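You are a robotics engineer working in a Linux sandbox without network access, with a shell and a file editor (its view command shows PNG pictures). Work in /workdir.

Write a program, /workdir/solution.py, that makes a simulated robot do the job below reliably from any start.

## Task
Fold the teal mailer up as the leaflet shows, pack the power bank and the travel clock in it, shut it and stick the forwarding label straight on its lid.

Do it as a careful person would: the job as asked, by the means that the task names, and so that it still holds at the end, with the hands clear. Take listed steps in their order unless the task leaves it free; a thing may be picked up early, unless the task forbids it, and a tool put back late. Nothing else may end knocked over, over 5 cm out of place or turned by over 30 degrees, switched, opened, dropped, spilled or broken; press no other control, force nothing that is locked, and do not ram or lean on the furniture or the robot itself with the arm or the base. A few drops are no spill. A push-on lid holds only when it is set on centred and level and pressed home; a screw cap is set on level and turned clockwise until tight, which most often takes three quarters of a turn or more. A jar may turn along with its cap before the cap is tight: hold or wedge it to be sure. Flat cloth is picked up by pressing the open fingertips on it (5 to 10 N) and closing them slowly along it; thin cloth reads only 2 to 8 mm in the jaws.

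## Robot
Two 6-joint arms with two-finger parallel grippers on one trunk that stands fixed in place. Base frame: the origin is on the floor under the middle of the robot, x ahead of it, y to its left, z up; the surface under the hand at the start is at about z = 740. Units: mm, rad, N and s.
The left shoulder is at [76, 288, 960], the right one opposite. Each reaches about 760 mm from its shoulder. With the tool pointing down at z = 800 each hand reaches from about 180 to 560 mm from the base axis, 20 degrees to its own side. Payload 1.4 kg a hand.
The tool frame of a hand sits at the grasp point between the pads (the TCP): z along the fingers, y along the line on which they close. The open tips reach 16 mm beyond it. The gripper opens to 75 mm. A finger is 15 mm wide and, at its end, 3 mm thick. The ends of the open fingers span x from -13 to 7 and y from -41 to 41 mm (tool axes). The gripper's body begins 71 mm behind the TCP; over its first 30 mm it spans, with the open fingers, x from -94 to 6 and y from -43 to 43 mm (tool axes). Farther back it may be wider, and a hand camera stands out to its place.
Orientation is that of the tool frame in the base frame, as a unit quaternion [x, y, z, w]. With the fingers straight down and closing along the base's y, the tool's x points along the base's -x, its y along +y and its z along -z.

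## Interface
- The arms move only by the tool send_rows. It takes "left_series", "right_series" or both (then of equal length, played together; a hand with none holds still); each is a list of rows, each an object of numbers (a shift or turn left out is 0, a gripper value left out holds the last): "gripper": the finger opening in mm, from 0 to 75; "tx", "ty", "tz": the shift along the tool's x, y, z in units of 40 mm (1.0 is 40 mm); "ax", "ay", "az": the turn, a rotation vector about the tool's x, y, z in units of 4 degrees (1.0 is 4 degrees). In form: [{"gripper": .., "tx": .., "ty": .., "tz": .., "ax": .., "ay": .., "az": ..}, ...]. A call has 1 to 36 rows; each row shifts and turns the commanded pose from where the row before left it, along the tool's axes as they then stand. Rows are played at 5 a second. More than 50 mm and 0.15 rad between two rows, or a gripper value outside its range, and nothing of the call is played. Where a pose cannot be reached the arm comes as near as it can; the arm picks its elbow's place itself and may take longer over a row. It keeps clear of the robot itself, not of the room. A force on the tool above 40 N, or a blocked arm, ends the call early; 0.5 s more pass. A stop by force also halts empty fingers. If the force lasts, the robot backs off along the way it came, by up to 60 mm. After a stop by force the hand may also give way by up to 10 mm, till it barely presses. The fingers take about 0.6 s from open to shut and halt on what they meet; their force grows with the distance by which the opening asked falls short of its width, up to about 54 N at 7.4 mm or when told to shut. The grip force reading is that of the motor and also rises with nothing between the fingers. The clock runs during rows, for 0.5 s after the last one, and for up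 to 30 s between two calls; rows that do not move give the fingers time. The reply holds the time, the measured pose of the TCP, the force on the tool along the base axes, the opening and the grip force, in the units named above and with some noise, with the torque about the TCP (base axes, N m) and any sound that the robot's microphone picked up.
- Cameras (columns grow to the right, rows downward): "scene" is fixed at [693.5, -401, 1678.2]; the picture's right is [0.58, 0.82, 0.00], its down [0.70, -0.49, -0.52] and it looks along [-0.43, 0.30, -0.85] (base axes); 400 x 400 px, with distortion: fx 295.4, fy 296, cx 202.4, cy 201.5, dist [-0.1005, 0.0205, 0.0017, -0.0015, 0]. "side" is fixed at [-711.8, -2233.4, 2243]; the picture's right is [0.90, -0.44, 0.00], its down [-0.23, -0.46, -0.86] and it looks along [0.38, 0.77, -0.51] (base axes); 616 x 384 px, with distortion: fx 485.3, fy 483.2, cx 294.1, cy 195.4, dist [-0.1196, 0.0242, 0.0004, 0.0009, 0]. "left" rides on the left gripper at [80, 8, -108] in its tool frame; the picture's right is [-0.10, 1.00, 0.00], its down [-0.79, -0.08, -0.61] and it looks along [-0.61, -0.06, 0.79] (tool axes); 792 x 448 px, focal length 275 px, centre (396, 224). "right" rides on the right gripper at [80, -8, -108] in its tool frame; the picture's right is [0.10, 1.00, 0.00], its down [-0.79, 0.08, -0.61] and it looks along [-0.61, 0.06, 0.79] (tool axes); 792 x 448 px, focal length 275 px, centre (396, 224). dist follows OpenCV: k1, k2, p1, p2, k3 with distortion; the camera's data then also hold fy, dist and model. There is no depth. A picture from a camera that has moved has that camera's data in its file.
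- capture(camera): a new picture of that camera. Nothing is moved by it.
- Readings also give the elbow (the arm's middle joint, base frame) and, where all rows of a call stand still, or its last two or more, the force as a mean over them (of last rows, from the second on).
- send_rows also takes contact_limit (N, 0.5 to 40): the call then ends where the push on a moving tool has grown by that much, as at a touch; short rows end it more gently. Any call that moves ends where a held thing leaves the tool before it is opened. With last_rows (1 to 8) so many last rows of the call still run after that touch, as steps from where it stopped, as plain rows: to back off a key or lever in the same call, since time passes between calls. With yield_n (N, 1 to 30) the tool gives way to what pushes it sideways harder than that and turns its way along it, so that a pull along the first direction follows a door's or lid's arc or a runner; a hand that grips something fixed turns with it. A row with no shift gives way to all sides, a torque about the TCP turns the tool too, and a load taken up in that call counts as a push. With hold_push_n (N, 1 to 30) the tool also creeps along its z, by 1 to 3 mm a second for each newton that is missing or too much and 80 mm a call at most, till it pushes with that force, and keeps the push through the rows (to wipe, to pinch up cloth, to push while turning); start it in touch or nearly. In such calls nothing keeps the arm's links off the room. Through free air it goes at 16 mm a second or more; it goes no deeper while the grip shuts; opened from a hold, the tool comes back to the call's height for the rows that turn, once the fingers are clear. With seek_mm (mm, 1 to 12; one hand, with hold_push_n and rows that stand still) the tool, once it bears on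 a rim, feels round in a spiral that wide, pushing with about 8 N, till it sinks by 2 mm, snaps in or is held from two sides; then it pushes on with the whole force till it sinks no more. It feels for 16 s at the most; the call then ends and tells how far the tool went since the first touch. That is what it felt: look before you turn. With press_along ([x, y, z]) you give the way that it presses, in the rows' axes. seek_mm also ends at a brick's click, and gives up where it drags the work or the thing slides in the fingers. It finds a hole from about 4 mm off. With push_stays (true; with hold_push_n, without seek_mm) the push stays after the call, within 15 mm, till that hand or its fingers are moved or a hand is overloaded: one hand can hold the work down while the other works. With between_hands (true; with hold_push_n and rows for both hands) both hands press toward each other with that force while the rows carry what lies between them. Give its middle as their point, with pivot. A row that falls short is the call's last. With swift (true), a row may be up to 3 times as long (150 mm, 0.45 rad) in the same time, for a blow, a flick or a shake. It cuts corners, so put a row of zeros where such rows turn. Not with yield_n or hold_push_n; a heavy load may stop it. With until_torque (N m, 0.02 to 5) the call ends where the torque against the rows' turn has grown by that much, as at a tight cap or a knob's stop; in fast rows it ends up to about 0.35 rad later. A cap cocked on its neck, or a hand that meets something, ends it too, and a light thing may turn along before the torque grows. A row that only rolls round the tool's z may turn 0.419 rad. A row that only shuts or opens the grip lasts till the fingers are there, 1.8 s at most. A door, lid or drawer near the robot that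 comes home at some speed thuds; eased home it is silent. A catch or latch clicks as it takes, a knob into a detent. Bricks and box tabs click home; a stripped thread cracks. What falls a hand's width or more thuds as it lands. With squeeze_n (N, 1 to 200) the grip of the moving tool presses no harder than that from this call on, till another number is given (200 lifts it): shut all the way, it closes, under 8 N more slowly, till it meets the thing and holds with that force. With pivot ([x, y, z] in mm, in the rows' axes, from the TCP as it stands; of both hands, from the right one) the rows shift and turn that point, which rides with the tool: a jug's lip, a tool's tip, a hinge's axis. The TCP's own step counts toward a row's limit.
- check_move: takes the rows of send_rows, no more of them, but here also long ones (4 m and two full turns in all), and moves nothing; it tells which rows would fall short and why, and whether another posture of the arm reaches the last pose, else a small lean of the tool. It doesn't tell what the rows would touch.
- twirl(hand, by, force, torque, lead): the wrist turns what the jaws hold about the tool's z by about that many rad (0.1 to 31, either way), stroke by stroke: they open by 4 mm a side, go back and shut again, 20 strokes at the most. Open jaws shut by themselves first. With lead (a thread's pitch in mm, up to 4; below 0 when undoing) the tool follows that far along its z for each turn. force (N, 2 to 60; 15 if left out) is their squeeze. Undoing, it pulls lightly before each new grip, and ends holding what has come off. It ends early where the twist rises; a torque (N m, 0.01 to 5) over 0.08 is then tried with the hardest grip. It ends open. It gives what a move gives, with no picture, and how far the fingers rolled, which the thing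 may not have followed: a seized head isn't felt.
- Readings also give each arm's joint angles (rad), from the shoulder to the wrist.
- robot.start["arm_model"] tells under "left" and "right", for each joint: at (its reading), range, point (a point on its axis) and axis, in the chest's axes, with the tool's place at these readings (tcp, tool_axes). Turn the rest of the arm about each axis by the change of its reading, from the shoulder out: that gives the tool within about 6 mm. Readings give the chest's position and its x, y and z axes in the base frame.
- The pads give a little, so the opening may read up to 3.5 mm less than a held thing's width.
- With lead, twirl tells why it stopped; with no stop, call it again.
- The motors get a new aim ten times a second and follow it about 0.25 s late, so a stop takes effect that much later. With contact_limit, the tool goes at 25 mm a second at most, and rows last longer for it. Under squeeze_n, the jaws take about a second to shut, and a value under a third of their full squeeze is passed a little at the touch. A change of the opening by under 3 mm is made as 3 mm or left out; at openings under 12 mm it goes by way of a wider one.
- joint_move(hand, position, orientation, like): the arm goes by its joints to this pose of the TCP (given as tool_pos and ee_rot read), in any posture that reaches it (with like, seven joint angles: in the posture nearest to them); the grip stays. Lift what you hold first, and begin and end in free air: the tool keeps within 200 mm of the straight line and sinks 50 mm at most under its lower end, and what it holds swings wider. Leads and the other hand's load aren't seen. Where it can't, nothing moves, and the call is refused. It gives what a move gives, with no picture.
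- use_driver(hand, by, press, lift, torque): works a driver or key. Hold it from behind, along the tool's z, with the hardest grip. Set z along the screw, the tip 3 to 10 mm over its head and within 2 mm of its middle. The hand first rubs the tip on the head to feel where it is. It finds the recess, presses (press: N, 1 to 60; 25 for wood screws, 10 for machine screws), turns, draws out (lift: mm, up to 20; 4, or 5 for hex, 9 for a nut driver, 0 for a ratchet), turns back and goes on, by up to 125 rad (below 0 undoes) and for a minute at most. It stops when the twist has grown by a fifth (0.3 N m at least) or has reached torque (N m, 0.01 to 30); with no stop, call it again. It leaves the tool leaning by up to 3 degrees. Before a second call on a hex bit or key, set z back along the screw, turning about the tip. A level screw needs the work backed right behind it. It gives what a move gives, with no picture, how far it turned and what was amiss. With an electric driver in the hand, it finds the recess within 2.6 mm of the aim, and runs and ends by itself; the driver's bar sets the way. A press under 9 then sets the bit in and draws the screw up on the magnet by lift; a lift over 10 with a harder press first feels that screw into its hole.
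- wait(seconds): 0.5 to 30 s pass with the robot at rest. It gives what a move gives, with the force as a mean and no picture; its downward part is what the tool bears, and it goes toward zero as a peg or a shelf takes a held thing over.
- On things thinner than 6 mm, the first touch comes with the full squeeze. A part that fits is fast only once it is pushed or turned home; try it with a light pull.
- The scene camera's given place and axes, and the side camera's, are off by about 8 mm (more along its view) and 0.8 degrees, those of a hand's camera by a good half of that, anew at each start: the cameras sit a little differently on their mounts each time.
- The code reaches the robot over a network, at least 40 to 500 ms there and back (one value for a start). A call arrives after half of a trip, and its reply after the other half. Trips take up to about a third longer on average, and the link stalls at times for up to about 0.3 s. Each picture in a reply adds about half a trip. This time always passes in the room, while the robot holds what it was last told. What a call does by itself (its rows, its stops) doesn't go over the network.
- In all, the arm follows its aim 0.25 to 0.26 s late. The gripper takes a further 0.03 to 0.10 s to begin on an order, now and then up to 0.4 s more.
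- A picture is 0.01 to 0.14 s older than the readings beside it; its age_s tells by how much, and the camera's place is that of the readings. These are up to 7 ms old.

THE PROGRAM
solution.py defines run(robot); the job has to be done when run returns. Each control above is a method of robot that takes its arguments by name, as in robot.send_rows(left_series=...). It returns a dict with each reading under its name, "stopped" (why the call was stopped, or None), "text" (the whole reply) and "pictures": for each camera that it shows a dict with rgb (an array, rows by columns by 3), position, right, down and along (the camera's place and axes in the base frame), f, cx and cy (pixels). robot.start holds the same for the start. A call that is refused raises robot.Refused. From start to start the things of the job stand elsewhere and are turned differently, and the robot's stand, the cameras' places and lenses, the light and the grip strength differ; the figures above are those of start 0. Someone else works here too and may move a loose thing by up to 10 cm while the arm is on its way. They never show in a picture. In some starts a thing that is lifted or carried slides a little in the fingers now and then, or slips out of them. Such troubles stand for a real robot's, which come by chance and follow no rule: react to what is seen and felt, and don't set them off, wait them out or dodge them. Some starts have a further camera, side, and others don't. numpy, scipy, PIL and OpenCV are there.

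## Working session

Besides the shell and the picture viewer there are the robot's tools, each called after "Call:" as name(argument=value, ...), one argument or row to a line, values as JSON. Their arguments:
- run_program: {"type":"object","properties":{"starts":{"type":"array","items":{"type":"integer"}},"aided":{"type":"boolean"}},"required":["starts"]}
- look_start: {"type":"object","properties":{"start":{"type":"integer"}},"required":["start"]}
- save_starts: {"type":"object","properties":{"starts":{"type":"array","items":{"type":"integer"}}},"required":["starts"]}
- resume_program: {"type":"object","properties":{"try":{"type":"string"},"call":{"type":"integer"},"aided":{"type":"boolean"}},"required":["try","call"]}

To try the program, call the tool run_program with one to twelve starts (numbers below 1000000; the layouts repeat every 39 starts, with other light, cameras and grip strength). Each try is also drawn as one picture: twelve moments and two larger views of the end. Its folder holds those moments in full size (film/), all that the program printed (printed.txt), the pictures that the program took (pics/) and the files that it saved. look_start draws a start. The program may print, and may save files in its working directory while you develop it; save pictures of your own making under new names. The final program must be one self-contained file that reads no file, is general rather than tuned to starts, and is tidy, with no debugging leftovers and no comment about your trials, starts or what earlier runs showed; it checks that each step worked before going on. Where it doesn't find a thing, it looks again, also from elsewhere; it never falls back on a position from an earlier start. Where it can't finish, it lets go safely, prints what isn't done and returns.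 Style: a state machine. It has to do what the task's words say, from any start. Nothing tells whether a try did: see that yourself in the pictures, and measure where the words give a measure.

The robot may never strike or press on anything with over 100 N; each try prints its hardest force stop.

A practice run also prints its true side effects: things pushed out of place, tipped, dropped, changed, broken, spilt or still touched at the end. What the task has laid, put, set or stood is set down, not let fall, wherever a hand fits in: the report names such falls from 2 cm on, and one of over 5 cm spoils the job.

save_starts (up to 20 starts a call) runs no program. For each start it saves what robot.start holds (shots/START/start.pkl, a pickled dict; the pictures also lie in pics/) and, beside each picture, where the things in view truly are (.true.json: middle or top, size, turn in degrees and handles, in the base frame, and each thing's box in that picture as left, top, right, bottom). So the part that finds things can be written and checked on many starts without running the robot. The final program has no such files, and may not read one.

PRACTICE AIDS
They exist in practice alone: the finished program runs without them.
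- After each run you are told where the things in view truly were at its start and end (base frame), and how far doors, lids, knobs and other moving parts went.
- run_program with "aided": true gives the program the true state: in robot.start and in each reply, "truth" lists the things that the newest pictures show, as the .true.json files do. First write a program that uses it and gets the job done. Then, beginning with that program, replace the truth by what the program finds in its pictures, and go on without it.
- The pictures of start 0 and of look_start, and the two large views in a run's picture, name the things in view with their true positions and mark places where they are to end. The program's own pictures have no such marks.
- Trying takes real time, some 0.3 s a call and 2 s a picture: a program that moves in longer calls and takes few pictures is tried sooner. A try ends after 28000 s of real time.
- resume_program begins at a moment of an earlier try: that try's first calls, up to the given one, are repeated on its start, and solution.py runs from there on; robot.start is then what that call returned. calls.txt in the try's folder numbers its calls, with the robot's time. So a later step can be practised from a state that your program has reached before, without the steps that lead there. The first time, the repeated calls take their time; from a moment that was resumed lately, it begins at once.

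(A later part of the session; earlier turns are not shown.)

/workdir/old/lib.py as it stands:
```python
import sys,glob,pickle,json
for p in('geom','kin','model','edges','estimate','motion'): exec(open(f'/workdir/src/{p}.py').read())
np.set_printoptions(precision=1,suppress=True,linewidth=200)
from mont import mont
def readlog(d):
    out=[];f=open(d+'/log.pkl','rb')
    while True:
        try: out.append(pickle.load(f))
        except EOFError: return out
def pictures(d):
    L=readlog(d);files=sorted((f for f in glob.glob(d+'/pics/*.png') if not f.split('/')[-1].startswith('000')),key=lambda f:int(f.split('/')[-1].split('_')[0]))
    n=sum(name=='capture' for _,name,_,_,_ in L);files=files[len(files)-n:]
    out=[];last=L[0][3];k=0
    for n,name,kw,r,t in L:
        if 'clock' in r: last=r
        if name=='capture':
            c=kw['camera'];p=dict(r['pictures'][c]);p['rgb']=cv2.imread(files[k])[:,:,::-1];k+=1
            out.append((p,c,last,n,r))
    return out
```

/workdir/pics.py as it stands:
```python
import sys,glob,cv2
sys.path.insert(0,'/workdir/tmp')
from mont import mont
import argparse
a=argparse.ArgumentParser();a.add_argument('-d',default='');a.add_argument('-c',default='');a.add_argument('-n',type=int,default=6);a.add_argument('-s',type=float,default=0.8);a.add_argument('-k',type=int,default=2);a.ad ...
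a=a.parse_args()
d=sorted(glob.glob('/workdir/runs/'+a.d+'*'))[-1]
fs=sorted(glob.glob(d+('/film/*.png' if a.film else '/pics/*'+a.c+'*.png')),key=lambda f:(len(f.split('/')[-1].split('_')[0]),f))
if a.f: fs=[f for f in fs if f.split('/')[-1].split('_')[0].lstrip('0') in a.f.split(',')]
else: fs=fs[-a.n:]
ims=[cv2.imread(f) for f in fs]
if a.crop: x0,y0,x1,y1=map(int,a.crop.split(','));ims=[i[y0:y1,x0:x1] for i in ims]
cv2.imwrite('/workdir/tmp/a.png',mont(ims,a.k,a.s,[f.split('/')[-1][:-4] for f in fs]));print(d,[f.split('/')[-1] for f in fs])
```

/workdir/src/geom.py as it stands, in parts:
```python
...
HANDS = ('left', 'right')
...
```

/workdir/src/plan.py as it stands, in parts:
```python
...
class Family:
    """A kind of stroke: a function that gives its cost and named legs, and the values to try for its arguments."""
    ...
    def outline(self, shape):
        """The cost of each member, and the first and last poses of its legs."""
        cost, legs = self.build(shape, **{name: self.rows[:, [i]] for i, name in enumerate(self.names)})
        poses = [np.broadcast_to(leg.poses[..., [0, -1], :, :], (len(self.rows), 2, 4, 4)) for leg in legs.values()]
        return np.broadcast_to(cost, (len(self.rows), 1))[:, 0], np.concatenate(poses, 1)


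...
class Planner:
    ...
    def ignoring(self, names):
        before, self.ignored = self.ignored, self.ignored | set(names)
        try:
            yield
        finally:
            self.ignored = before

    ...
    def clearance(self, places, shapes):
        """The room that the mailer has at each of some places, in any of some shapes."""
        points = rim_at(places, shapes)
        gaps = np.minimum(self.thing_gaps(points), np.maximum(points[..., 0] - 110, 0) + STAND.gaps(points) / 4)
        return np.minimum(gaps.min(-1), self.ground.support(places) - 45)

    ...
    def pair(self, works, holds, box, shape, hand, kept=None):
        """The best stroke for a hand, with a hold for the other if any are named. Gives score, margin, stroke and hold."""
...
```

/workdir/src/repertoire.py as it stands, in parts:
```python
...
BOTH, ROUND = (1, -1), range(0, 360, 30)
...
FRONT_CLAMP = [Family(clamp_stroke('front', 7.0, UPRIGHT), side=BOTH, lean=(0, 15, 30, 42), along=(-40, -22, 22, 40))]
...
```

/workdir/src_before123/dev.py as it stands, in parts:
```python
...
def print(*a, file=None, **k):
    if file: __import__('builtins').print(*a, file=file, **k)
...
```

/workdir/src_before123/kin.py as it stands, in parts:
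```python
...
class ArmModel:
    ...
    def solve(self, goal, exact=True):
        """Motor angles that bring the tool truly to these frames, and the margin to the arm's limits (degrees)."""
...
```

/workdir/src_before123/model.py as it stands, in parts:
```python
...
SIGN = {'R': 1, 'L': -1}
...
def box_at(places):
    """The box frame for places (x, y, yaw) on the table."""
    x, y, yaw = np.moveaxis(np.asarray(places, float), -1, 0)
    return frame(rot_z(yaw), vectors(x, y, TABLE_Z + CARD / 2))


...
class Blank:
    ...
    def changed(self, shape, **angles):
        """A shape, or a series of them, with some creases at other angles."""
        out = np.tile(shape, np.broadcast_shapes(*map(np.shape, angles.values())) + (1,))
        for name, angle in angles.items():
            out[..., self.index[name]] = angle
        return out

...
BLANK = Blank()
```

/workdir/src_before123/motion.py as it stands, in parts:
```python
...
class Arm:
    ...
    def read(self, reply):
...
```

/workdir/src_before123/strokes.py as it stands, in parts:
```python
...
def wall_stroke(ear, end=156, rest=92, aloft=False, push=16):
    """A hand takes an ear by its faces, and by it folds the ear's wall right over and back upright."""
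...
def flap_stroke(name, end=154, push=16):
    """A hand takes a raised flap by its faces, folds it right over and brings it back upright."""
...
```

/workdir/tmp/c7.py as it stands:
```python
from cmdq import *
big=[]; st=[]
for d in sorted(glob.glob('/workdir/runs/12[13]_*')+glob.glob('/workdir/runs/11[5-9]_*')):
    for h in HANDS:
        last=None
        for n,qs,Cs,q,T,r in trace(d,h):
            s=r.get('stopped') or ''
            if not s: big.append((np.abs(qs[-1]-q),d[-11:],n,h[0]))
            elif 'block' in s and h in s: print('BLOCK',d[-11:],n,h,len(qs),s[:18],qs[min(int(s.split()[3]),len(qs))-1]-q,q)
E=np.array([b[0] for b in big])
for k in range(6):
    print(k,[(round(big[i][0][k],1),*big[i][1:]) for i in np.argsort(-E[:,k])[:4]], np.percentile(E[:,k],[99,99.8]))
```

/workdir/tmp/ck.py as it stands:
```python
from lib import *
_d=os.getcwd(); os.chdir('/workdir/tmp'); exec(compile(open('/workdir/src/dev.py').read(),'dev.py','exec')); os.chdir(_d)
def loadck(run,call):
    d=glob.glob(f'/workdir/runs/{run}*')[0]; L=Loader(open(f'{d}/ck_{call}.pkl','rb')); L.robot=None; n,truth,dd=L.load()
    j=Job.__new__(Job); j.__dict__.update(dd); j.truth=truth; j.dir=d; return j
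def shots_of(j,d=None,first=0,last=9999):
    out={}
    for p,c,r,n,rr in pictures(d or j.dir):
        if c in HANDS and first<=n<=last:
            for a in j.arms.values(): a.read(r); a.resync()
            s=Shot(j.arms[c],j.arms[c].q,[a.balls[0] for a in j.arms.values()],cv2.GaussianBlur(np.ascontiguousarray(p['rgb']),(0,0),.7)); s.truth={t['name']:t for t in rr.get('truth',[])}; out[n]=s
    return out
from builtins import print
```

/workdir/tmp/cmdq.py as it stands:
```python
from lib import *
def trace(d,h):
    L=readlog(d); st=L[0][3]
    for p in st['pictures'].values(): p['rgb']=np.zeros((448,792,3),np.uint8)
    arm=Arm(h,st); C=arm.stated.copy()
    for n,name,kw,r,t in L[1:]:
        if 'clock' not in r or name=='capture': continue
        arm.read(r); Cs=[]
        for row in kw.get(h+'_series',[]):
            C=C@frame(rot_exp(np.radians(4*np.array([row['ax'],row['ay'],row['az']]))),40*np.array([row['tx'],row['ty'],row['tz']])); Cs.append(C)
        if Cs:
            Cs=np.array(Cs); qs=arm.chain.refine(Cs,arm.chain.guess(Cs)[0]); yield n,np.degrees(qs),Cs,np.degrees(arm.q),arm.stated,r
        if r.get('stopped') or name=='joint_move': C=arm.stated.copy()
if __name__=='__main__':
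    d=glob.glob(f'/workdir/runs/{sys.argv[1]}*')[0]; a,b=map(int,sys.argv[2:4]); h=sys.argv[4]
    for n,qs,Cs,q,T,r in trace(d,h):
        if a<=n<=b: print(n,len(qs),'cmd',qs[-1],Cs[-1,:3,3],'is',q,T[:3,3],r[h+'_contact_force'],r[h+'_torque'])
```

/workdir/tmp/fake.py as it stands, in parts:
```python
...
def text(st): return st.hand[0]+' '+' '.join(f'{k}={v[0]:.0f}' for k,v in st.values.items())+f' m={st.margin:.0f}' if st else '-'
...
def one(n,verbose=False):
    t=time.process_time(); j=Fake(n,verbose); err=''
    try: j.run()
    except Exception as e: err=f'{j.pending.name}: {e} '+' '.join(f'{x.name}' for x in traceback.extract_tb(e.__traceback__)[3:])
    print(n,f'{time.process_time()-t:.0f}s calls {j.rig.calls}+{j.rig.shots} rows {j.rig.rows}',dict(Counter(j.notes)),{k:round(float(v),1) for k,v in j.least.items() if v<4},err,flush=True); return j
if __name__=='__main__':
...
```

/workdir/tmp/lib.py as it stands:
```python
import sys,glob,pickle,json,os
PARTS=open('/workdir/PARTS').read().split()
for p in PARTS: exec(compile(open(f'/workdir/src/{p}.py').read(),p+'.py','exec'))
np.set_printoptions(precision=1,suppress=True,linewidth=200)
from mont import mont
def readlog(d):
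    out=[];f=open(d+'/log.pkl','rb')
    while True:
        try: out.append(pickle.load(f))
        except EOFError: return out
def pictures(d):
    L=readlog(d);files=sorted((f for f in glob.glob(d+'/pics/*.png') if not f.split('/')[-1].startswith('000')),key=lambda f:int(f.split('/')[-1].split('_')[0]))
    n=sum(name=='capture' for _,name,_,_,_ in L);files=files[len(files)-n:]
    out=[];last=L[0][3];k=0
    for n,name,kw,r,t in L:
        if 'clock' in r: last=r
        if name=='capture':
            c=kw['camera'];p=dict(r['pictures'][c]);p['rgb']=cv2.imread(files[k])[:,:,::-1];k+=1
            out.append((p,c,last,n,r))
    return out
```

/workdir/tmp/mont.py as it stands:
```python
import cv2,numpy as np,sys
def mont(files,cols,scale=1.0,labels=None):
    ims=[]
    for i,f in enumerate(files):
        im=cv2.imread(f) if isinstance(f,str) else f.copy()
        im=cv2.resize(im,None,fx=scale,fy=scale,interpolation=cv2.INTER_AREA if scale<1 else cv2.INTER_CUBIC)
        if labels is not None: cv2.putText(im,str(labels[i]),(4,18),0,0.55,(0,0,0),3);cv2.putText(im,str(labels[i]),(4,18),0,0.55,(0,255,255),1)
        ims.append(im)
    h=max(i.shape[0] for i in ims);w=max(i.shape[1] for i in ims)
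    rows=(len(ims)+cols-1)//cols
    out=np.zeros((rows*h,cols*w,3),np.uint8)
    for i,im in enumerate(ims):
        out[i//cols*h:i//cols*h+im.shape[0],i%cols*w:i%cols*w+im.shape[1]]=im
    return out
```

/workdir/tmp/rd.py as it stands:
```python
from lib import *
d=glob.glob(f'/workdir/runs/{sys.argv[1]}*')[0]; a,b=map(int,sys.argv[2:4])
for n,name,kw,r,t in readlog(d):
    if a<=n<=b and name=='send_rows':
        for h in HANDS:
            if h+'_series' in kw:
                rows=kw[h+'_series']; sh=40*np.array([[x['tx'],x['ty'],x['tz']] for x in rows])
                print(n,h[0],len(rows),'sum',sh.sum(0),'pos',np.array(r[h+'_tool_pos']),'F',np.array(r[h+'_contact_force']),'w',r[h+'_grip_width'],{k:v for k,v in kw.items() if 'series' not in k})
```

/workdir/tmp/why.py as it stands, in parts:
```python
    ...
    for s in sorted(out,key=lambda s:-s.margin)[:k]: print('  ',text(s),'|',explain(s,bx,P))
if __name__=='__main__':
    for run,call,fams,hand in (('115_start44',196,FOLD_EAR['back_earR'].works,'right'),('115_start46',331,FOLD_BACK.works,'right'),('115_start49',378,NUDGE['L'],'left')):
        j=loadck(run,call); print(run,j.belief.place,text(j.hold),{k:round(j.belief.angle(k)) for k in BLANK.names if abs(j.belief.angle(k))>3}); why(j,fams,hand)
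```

```bash
cd /workdir; python3 pics.py -d 123_start63 --film -n 2 -s 0.9 | cut -c1-100; awk '$1>=516 && $1<=562' runs/123_start63/dev.txt | head -20 | cut -c1-150; cd tmp; python3 rd.py 123_start63 519 561 | cut -c1-170 | grep -v capture | head -48
```

```text
/workdir/runs/123_start63 ['10_1079s.png', '11_1181s.png']
516  stroke l side=1 lean=30 along=0 m=3
518   look l 286 0.95 [ 430.6   22.  -105.5] d[17. -0.  0.] f=91 b=77 feR=97(94) beR=85 feL=87? beL=83
561 XX the tabs did not click home roll_sides:2559 roll:2591 seat:2610
562   spy at trouble [380.0, 49.0, 792.0] -104.0 24 b=82 beL=89 beR=82 f=89 feL=89 feR=94 iL=104 oL=89 tL=51 
562 == RECOVER cpu 107 clock 1181
562 end cpu 107 clock 1181
519 r 5 sum [-22.2  -7.6 -19.6] pos [346.5 -25.1 790.1] F [3.3 2.7 2.3] w 2.5 {}
520 r 3 sum [-0.5  1.6 -0.6] pos [346.2 -25.8 790.4] F [3.1 2.1 1.2] w 2.5 {}
521 l 12 sum [ 7.   5.6 74.9] pos [474.3 232.8 756.3] F [0.6 1.9 2.1] w 4.0 {}
522 r 8 sum [32.4  6.8 25. ] pos [348.  -19.7 786. ] F [-4.2 -4.5 14. ] w 2.5 {}
523 l 26 sum [  34.8 -157.3   43.6] pos [438.4 114.7 831.4] F [0.1 2.7 3.2] w 50.0 {}
524 l 2 sum [ 8.3  4.2 13.8] pos [435.4 105.  819.8] F [1.3 3.  3.4] w 45.4 {}
525 l 2 sum [-2.7  5.6 -1.3] pos [434.7 102.6 812.7] F [-0.2 -0.2  1.8] w 50.4 {}
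526 l 2 sum [ 1.1 10.  19.3] pos [434.7 103.2 794.6] F [-3.5  0.3  4.1] w 50.4 {}
527 l 2 sum [-5.  -4.4 -8.6] pos [434.8 101.8 791.3] F [ 0.  -0.2  0.2] w 44.6 {}
528 l 4 sum [28.5 -8.8 22.5] pos [432.2  97.5 779.9] F [-2.9  4.   6. ] w 40.0 {}
529 l 3 sum [-1.9  6.1  4.4] pos [433.6  99.  775.2] F [-2.9  3.5  5.5] w 34.6 {}
530 l 3 sum [ 5.  13.   7.8] pos [435.9 105.3 774.8] F [-3.4  0.5 11.2] w 26.3 {}
531 r 2 sum [-32.5  -8.1 -23.5] pos [348.7 -18.6 786.8] F [1.9 2.1 2.1] w 2.5 {}
532 r 3 sum [0. 0. 0.] pos [347.  -19.7 785.9] F [ 1.7  1.7 -0.8] w 29.5 {}
533 r 5 sum [  9.1   7.7 -63.9] pos [335.2 -46.9 837.1] F [3.8 4.2 0.1] w 29.5 {}
534 r 22 sum [ 264.  -150.3 -177.6] pos [ 210.4 -326.2  972. ] F [3.1 0.6 1.4] w 74.5 {}
535 l 4 sum [-21.8   5.4  -5.2] pos [440.3 107.7 768.5] F [-4.   2.4  1.9] w 27.0 {}
536 l 5 sum [0. 0. 0.] pos [443.5 106.5 771.6] F [-1.6  4.1  5.9] w 11.2 {'squeeze_n': 30}
537 l 6 sum [36.3  1.4  7.5] pos [440.4 108.9 763.7] F [ 2.2 -2.9  8.1] w 8.6 {}
538 l 9 sum [26.4 10.3 14.7] pos [444.4 104.6 762.7] F [-1.8  5.2 18.8] w 15.1 {}
539 l 5 sum [-71.6  -1.2 -37.9] pos [441.3 110.1 768.6] F [ 3.  -2.8 -0.9] w 8.6 {}
540 l 2 sum [ 0.1 -0.1  0.1] pos [436.7 114.3 765.6] F [ 4.1 -2.6 -1.2] w 23.8 {}
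541 l 5 sum [0. 0. 0.] pos [436.7 114.3 765.7] F [ 0.  -1.4  0.7] w 8.3 {'squeeze_n': 30}
542 l 5 sum [53.7  6.9 23.5] pos [435.1 113.8 764.7] F [-7.1  6.5 15.2] w 8.6 {}
543 l 9 sum [18.5 12.3  6.2] pos [440.1 110.8 763.9] F [-2.8  5.3 20.9] w 16.6 {}
544 l 5 sum [-70.9  -1.  -37.4] pos [440.1 110.2 768.4] F [ 3.  -2.5 -1. ] w 8.6 {}
545 l 2 sum [ 0.1 -0.1  0.1] pos [439.  113.4 766.3] F [ 4.  -3.  -1.9] w 23.8 {}
546 l 5 sum [0. 0. 0.] pos [438.3 114.  765.8] F [ 3.2 -1.7 -0.2] w 8.3 {'squeeze_n': 30}
547 l 5 sum [39.1  6.2 12.9] pos [436.2 113.9 765.4] F [-1.   2.   4.8] w 8.6 {}
548 l 9 sum [32.3 11.1 17. ] pos [442.1 107.6 764.4] F [-1.2  4.8 20.7] w 15.5 {}
549 l 5 sum [-71.1  -1.  -37.8] pos [441.4 110.5 769.6] F [ 2.7 -3.1 -1.2] w 8.6 {}
550 l 2 sum [ 0.1 -0.1  0.1] pos [438.5 113.9 766.7] F [ 3.3 -2.7 -2.4] w 23.8 {}
551 l 5 sum [0. 0. 0.] pos [437.7 114.  766.5] F [ 4.  -2.5 -0.7] w 8.3 {'squeeze_n': 30}
552 l 5 sum [41.7  6.4 14.9] pos [436.3 113.8 765.7] F [-1.   1.5  7.3] w 8.3 {}
553 l 9 sum [29.8 11.1 15.1] pos [440.5 110.6 765. ] F [-1.2  4.1 20.4] w 15.8 {}
554 l 5 sum [-70.8  -1.  -37.5] pos [440.3 109.8 768.8] F [ 3.3 -2.7 -1.2] w 8.6 {}
555 l 2 sum [ 0.1 -0.1  0.1] pos [438.3 112.7 767.1] F [ 4.2 -2.9 -2.8] w 23.8 {}
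556 l 5 sum [0. 0. 0.] pos [438.1 113.3 767. ] F [ 2.5 -1.5 -0.5] w 8.3 {'squeeze_n': 30}
557 l 5 sum [49.8  7.1 20.7] pos [436.3 113.2 766. ] F [-3.4  3.2 13. ] w 8.3 {}
558 l 9 sum [22.2 11.1  9.1] pos [441.3 109.3 765.6] F [-3.8  5.9 20.9] w 15.8 {}
559 l 5 sum [-70.9  -0.9 -37.6] pos [440.8 110.5 769.1] F [ 4.  -2.6 -2.2] w 8.6 {}
560 l 2 sum [ 0.1 -0.1  0.1] pos [439.3 113.  767.2] F [ 4.1 -2.5 -1.7] w 23.8 {'squeeze_n': 200}
561 l 6 sum [ 11.    0.  -75.2] pos [405.  122.5 832.7] F [ 3.9 -0.9 -1. ] w 29.9 {}
```

View /workdir/tmp/a.png

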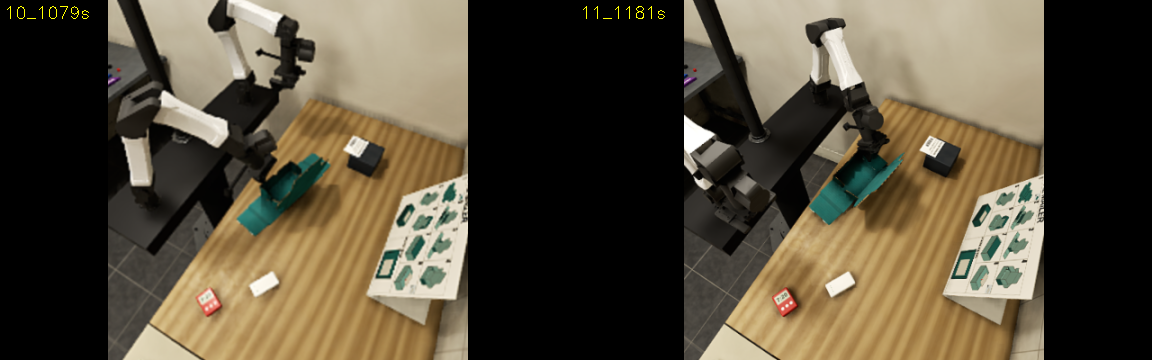

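```bash
cd /workdir/tmp; sed -i "s/+glob.glob('\/workdir\/runs\/11\[5-9\]_\*')/+glob.glob('\/workdir\/runs\/11[5-9]_*')/; s/^    for h in HANDS:/    for h in HANDS if 'left' in readlog(d)[0][3]['pictures'] and 'right' in readlog(d)[0][3]['pictures'] else []:/" c7.py; python3 c7.py 2>&1 | sed 's/np.float64//g' | cut -c1-220
```

```text
BLOCK 121_start90 229 right 33 stopped in row 33  [  0.2 -85.7 117.  -20.4   6.9  -8. ] [-5.9 74.7  0.3 89.  82.1  0.1]
BLOCK 123_start63 158 right 2 stopped in row 2 ( [ 0.4  1.   1.2 13.7  1.8 -2.5] [ 30.8  37.5 154.3 -67.6  79.8 -73.6]
0 [((27.2), '115_start41', 578, 'r'), ((15.5), '115_start41', 575, 'r'), ((15.5), '115_start41', 577, 'r'), ((7.7), '115_start41', 572, 'r')] [1.6 3.2]
1 [((52.8), '115_start41', 578, 'r'), ((48.7), '115_start41', 577, 'r'), ((48.7), '115_start41', 575, 'r'), ((36.4), '115_start41', 572, 'r')] [6.9 8.4]
2 [((22.0), '121_start90', 231, 'r'), ((21.6), '115_start41', 578, 'r'), ((17.5), '121_start90', 227, 'r'), ((17.5), '121_start90', 186, 'r')] [2.9 5.7]
3 [((78.6), '115_start41', 578, 'r'), ((59.5), '115_start41', 577, 'r'), ((59.4), '115_start41', 575, 'r'), ((37.8), '115_start41', 572, 'r')] [ 6.9 12.8]
4 [((15.4), '115_start41', 578, 'r'), ((13.4), '118_start80', 754, 'r'), ((12.9), '118_start80', 753, 'r'), ((12.9), '118_start80', 752, 'r')] [6.3 9.8]
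5 [((25.5), '115_start41', 578, 'r'), ((14.2), '115_start41', 575, 'r'), ((14.2), '115_start41', 577, 'r'), ((13.4), '115_start46', 161, 'r')] [2.6 6.3]
```

```bash
cd /workdir/tmp; cat > s2.py <<'EOF'
import glob,re,sys
for d in sorted(glob.glob('/workdir/runs/12[13]_*')):
    L=open(d+'/dev.txt').read().split('\n'); st=''; out=[]; last=''
    for i,l in enumerate(L):
        if ' == ' in l:
            if l.split()[2]=='FOLD_EARS' and st=='FOLD_BACK': out.append('B:'+' '.join(re.findall(r'\bb=\S+',last)))
            st=l.split()[2]
        if 'look' in l and 'NO' not in l: last=l
        if st=='ROLL_SIDES' and 'stroke' in l and 'twist' in l and 'slope' in l: out.append('nudge')
        if st=='ROLL_SIDES' and 'stroke' in l and 'side=' in l:
            j=next((k for k in range(i,len(L)) if ' == ' in L[k]),None)
            pre=next((L[k] for k in range(i,j) if 'look' in L[k]),'')
            out.append(l.split()[2]+l.split()[-1]+' '+' '.join(re.findall(r'\b(?:b|be[LR]|fe[LR])=\S+',pre))+f' n{int(L[j].split()[0])-int(l.split()[0])}')
    print(d[-11:].replace('_start',':'),' | '.join(out))
EOF
python3 s2.py | cut -c1-210
```

```text
21:127 B:b=89 | nudge | nudge | lm=2 b=85 feR=98(93) beR=88 feL=92? beL=83 n30 | rm=7 b=88 feR=93? beR=87 n26
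121:40 B:b=89 | nudge | lm=3 b=85 feR=94(88) beR=81 feL=92? beL=82 n26 | rm=7 b=87 feR=85? beR=81 n32
121:52 B:b=88 | nudge | lm=3 b=86 feR=89 beR=85 feL=93 beL=81 n25 | rm=9 b=87 feR=87 beR=84 n32
121:54 B:b=88 | nudge | lm=7 b=85 feR=98(94) beR=84 feL=90? beL=86 n27 | rm=4 b=88 feR=93? beR=84 n28
121:55 B:b=90 | nudge | lm=14 b=84 feR=92(89) beR=84 feL=91? beL=89 n32 | rm=5 b=88 feR=87? beR=84 n30
121:58 B:b=88 | nudge | lm=10 b=86 feR=87(84) beR=82 feL=88 beL=86 n30 | rm=6 b=87 feR=85 beR=81 n29
121:59 B:b=88 | nudge | nudge | lm=13 b=86 feR=96(92) beR=86(82) feL=87 beL=87 n30 | rm=5 b=88 feR=89? beR=84 n29
121:80 B:b=89 | nudge | lm=4 b=86 feR=96(93) beR=89(85) feL=86? beL=79 n26 | rm=9 b=88 feR=91? beR=87 n31
121:83 B:b=89 | nudge | lm=4 b=86 feR=96 beR=85 feL=93(90) beL=82 n26 | rm=8 b=88 feR=91? beR=84 n28
121:85 B:b=88 | nudge | lm=4 b=87 feR=101(96) beR=85 feL=95 beL=80 n26 | rm=8 b=87 feR=98? beR=85 n31
121:87 B:b=87 | nudge | lm=9 b=85 feR=96(92) beR=87 feL=93?(87) beL=85 n24 | rm=6 b=88 feR=88?(92) beR=85 n30
121:90 
23:129 B:b=90 | nudge | lm=8 b=86 feR=87 beR=83 feL=94?(90) beL=85 n30 | lm=13 b=81 feR=85 beR=81 feL=93?(89) beL=85? n30 | rm=8 b=87 feR=86? beR=84 n30
123:43 B:b=90 | nudge | nudge | lm=2 b=86 feR=94(89) beR=86 feL=90? beL=81 n27 | rm=10 b=87 feR=88? beR=87 n31
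123:56 B:b=88 | nudge | lm=5 b=86 feR=92(88) beR=83 feL=88? beL=83 n27 | rm=5 b=87 feR=87? beR=83 n27
123:60 B:b=88 | nudge | lm=13 b=85 feR=93? beR=85 feL=89 beL=88 n25 | rm=9 b=88 feR=89?(92) beR=85 n33
123:61 
123:62 B:b=90 | nudge | lm=3 b=87 feR=97(93) beR=85 feL=86? beL=82 n29 | rm=7 b=87 feR=91? beR=85 n33
123:63 B:b=81 | nudge | nudge | lm=3 b=77 feR=97(94) beR=85 feL=87? beL=83 n46
123:65 B:b=89 | nudge | lm=4 b=87 feR=91(87) beR=83 feL=85 beL=83 n30 | rm=8 b=88 feR=86? beR=83 n29
123:68 B:b=89
123:71 B:b=89 | nudge | nudge | lm=8 b=86 feR=99(93) beR=81 feL=87?(92) beL=87 n30 | rm=8 b=88 feR=91? beR=80 n32
123:76 
123:78 
```

```bash
cd /workdir; echo 78; grep -E "drag|stroke|==|XX|ground" runs/123_start78/dev.txt | head -42 | cut -c1-120; echo 61; awk '$1>=200 && $1<=252' runs/123_start61/dev.txt | cut -c1-150
```

```text
78
0 == SURVEY cpu 1 clock 0
9   ground [181.2 198.6] [-598.1 -610.6]
32   ground [182.2 192.2] [-606. -606.]
32 == RAISE_EAR cpu 9 clock 103
56  drag [282.4  22.5 -72. ] [ 340.  -40. -143.]
63  drag [307.4 -41.3 -36.4] [ 340.  -40. -143.]
71  drag [ 328.7 -102.6  -24.5] [ 340.  -40. -143.]
78  drag [ 351.1 -135.4    2.2] [ 340.  -40. -143.]
85  drag [ 349.1 -122.8   16.7] [ 340.  -40. -143.]
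93  drag [ 382.2 -129.9   44.5] [ 340.  -40. -143.]
101  drag [ 416.  -114.2   71.8] [ 340.  -40. -143.]
108  drag [ 408.3 -107.1  102.6] [ 340.  -40. -143.]
115  drag [ 385.4 -106.9  130.5] [ 340.  -40. -143.]
122  drag [366.7 -82.8 151.9] [ 340.  -40. -143.]
130  drag [357.9 -69.4 170.7] [ 340.  -40. -143.]
137  drag [355.2 -50.  186.1] [ 340.  -40. -143.]
144 XX the mailer will not go to its place raise_ear:2442 stage:2361
145 == RECOVER cpu 44 clock 472
160 == RAISE_EAR cpu 45 clock 506
161  stroke l side=1 lean=10 along=78 m=11
173 == RAISE_EAR cpu 45 clock 537
173  stroke l side=1 lean=20 along=78 m=11
185 == RAISE_EAR cpu 46 clock 561
185 == RAISE_FRONT cpu 46 clock 561
185  drag [343.9 -33.6 211.1] [ 310. -110. -131.]
198  stroke l side=1 lean=40 along=98 slope=45 middle=0 last=0 m=9
214 == RAISE_FRONT cpu 50 clock 645
214 == FOLD_FRONT cpu 50 clock 645
214  drag [ 297.6 -116.8  228.9] [ 340. -110. -155.]
221  drag [ 330.1 -115.6  208.9] [ 340. -110. -155.]
228 XX there is no place with room for the next fold fold_front:2488 stage:2359 site:2334 station:1441
229 == RECOVER cpu 68 clock 696
244 == FOLD_FRONT cpu 69 clock 741
244 XX there is no place with room for the next fold fold_front:2488 stage:2351 site:2334 station:1441
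245 == RECOVER cpu 74 clock 741
256 == FOLD_FRONT cpu 75 clock 771
256 XX there is no place with room for the next fold fold_front:2488 stage:2351 site:2334 station:1441
257 == RECOVER cpu 81 clock 771
268 == FOLD_FRONT cpu 82 clock 802
268 XX there is no place with room for the next fold fold_front:2488 stage:2351 site:2334 station:1441
269 == RECOVER cpu 87 clock 802
280 == FOLD_FRONT cpu 88 clock 833
61
205   look r 117 0.96 [373. -68. 216.] d[-6.  8.  1.] f=90? feR=-20?(-30) feL=-20?(-30)
205 == FOLD_FRONT cpu 42 clock 536
207   look r 194 0.72 [373.3 -68.  216.3] d[-6.  8.  1.] f=90 feR=-20?(-30) feL=-20?(-30)
207 == FOLD_BACK cpu 42 clock 542
207  take l side=-1 lean=15 along=-40 m=15
210   look l 222 0.83 [374.6 -68.7 216.3] d[-4.  7.  1.] f=92 feR=-30 feL=-29
222  carry [373.3 -68.  216.3] [ 340.  -95. -123.] [ 340.4  -94.6 -123. ]
223  stroke r side=-1 lean=-32 along=100 slope=50 middle=0 last=-25 m=-1
229   look r 229 0.92 [ 338.8  -95.  -122.8] d[-2.  3.  1.] TILT 5 t[22.9 -4.5  0.1] f=83 feR=-30 feL=-29
235 XX the right fingers missed their hold fold_back:2505 bite:2459 shut_on:2167
236   spy at trouble [341.0, -95.0, 765.0] -124.0 6 f=84 feL=-30 
236 == RECOVER cpu 48 clock 602
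251   look l 383 0.96 [ 333.6  -87.2 -121.9] d[-5. 10.  1.] f=83 feR=-30 feL=-31
251   look r 254 0.97 [ 332.5  -90.  -121.6] d[-7.  7.  1.] f=84 feR=-30 feL=-29
251   look l 177 0.89 [ 334.4  -85.2 -121.9] d[-5. 12.  1.] f=84 feR=-30 feL=-29
251   look r 352 0.98 [ 334.7  -91.7 -121.7] d[-4.  5.  1.] f=84 feR=-31 feL=-29
251 == FOLD_BACK cpu 50 clock 634
251 XX there is no place with room for the next fold fold_back:2501 stage:2351 site:2334 station:1441
252   spy at trouble [339.0, -97.0, 742.0] -123.0 0 f=84 feL=-30 feR=-30 
252 == RECOVER cpu 55 clock 634
```

```bash
cd /workdir/tmp; export OMP_NUM_THREADS=1 OPENBLAS_NUM_THREADS=1; cat > gs.py <<'EOF'
from why import *
import time
def glob_search(j,works,holds,shape,tag,hands=HANDS):
    P=j.planner; t=time.process_time()
    places=np.array(list(itertools.product(range(300,481,30),range(-200,201,40),range(-270,90,12))),float)
    with P.ignoring(i.name for i in j.items):
        cl=np.concatenate([P.clearance(p,shape) for p in np.array_split(places,20)]); out=[]; n=0
        outl=[f.outline(shape)[1] for f in works]
        for p,c in zip(places[cl>10],cl[cl>10]):
            for h in hands:
                if max(P.arms[h].model.solve(box_at(p)@o,exact=False)[1].min(1).max() for o in outl)<3: continue
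                n+=1; sc,m,w,hd=P.pair(works,holds,box_at(p),shape,h)
                if w and P.clearance(p,w.shapes)>8: out.append((m,c,p,w,hd))
    print(tag,(cl>10).sum(),n,len(out),f'{time.process_time()-t:.0f}s')
    for m,c,p,w,hd in sorted(out,key=lambda o:-o[0])[:9]: print('   ',p,round(m),round(c),works.index(w.family),text(w))
def back(angles): return [Family(wall_stroke('back_ear'+e,*angles,aloft=True),side=[-s],lean=range(-38,-13,6),along=[100*s],slope=[50],middle=[0],last=[-25]) for e,s in SIGN.items()]
if __name__=='__main__':
    if sys.argv[1]=='a':
        j=loadck('123_start78',244); sh=j.belief.shape
        glob_search(j,[Family(flap_stroke('front'),side=BOTH,lean=(20,30,40,50),along=(-50,-25,25,50))],[],sh,'78 front')
        sh=BLANK.changed(sh,front=90,front_earL=-30,front_earR=-30); glob_search(j,back((108,52)),FRONT_CLAMP,sh,'78 raise back')
    else:
        j=loadck('123_start61',251); sh=j.belief.shape; print(SIGN)
        glob_search(j,back((108,52)),FRONT_CLAMP,sh,'61 raise back'); glob_search(j,back((156,92)),FRONT_CLAMP,sh,'61 fold back')
EOF
(python3 gs.py a > o1.txt 2>&1 & python3 gs.py b > o2.txt 2>&1; wait); cat o1.txt o2.txt | cut -c1-150
```

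```text
78 front 308 192 87 39s
    [ 360. -160.   30.] 13 29 0 r side=-1 lean=20 along=25 m=13
    [ 360. -160. -162.] 13 24 0 r side=1 lean=20 along=-25 m=13
    [ 330. -160.   30.] 13 12 0 r side=-1 lean=20 along=50 m=13
    [ 360. -200.   18.] 13 18 0 r side=-1 lean=20 along=25 m=13
    [ 360. -200. -162.] 13 24 0 r side=1 lean=20 along=-25 m=13
    [ 360. -120.   30.] 13 24 0 r side=-1 lean=20 along=25 m=13
    [ 330. -120.   30.] 13 12 0 r side=-1 lean=20 along=50 m=13
    [ 360. -160.   18.] 13 18 0 r side=-1 lean=20 along=25 m=13
    [390.   0.  42.] 13 28 0 r side=-1 lean=20 along=-25 m=13
78 raise back 322 182 10 19s
    [ 300. -120.  -78.] 3 11 1 l side=1 lean=-26 along=-100 slope=50 middle=0 last=-25 m=3
    [ 300. -160.  -78.] 3 12 1 l side=1 lean=-26 along=-100 slope=50 middle=0 last=-25 m=3
    [ 300. -200.  -78.] 2 12 1 l side=1 lean=-26 along=-100 slope=50 middle=0 last=-25 m=2
    [ 480. -160. -258.] 1 18 0 l side=-1 lean=-26 along=100 slope=50 middle=0 last=-25 m=1
    [ 480. -120. -258.] 1 18 0 l side=-1 lean=-26 along=100 slope=50 middle=0 last=-25 m=2
    [ 420. -200. -270.] 1 30 0 l side=-1 lean=-26 along=100 slope=50 middle=0 last=-25 m=1
    [ 450. -200. -270.] 1 60 0 l side=-1 lean=-26 along=100 slope=50 middle=0 last=-25 m=1
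    [ 480. -200. -258.] 1 24 0 l side=-1 lean=-26 along=100 slope=50 middle=0 last=-25 m=1
    [ 480.  -80. -258.] 1 18 0 l side=-1 lean=-26 along=100 slope=50 middle=0 last=-25 m=2
{'R': 1, 'L': -1}
61 raise back 590 371 31 38s
    [330.   0. -66.] 4 18 1 l side=1 lean=-26 along=-100 slope=50 middle=0 last=-25 m=4
    [ 330.   80. -114.] 4 12 0 r side=-1 lean=-26 along=100 slope=50 middle=0 last=-25 m=4
    [330. -40. -66.] 4 12 1 l side=1 lean=-26 along=-100 slope=50 middle=0 last=-25 m=4
    [330. -80. -66.] 4 12 1 l side=1 lean=-26 along=-100 slope=50 middle=0 last=-25 m=4
    [ 300.    0. -102.] 4 32 0 r side=-1 lean=-26 along=100 slope=50 middle=0 last=-25 m=4
    [ 330. -120. -114.] 4 11 0 r side=-1 lean=-26 along=100 slope=50 middle=0 last=-25 m=4
    [ 300.   40. -102.] 4 36 0 r side=-1 lean=-26 along=100 slope=50 middle=0 last=-25 m=4
    [ 300.  -40. -102.] 4 30 0 r side=-1 lean=-26 along=100 slope=50 middle=0 last=-25 m=4
    [300.  40. -78.] 4 36 1 l side=1 lean=-26 along=-100 slope=50 middle=0 last=-25 m=4
61 fold back 590 277 2 24s
    [ 450. -200. -270.] 3 60 0 l side=-1 lean=-26 along=100 slope=50 middle=0 last=-25 m=3
    [300.   0. -90.] 0 30 1 l side=1 lean=-26 along=-100 slope=50 middle=0 last=-25 m=-0
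```

```bash
cd /workdir; wc -l src/*.py; cat exp.py; cat build.sh; ls runs | tail -15
```

```text
   280 src/bench.py
    55 src/body.py
   138 src/dev.py
   103 src/edges.py
   244 src/estimate.py
   159 src/geom.py
   696 src/job.py
   146 src/kin.py
   150 src/model.py
   171 src/motion.py
   366 src/plan.py
    64 src/repertoire.py
   155 src/sight.py
   363 src/strokes.py
  3090 total
STOP=[]; Dev.SPY=['SHUT']; PATIENCE=6
#!/bin/bash
# usage: build.sh        dev build (PARTS + dev + exp.py);  build.sh final: PARTS only
cd /workdir; for p in $(cat PARTS); do cat src/$p.py; done > solution.py
[ "$1" = final ] || cat src/dev.py exp.py >> solution.py
python3 -c "import ast;ast.parse(open('/workdir/solution.py').read())"
121_start90
122_start42
122_start90
123_start129
123_start43
123_start56
123_start60
123_start61
123_start62
123_start63
123_start65
123_start68
123_start71
123_start76
123_start78
```

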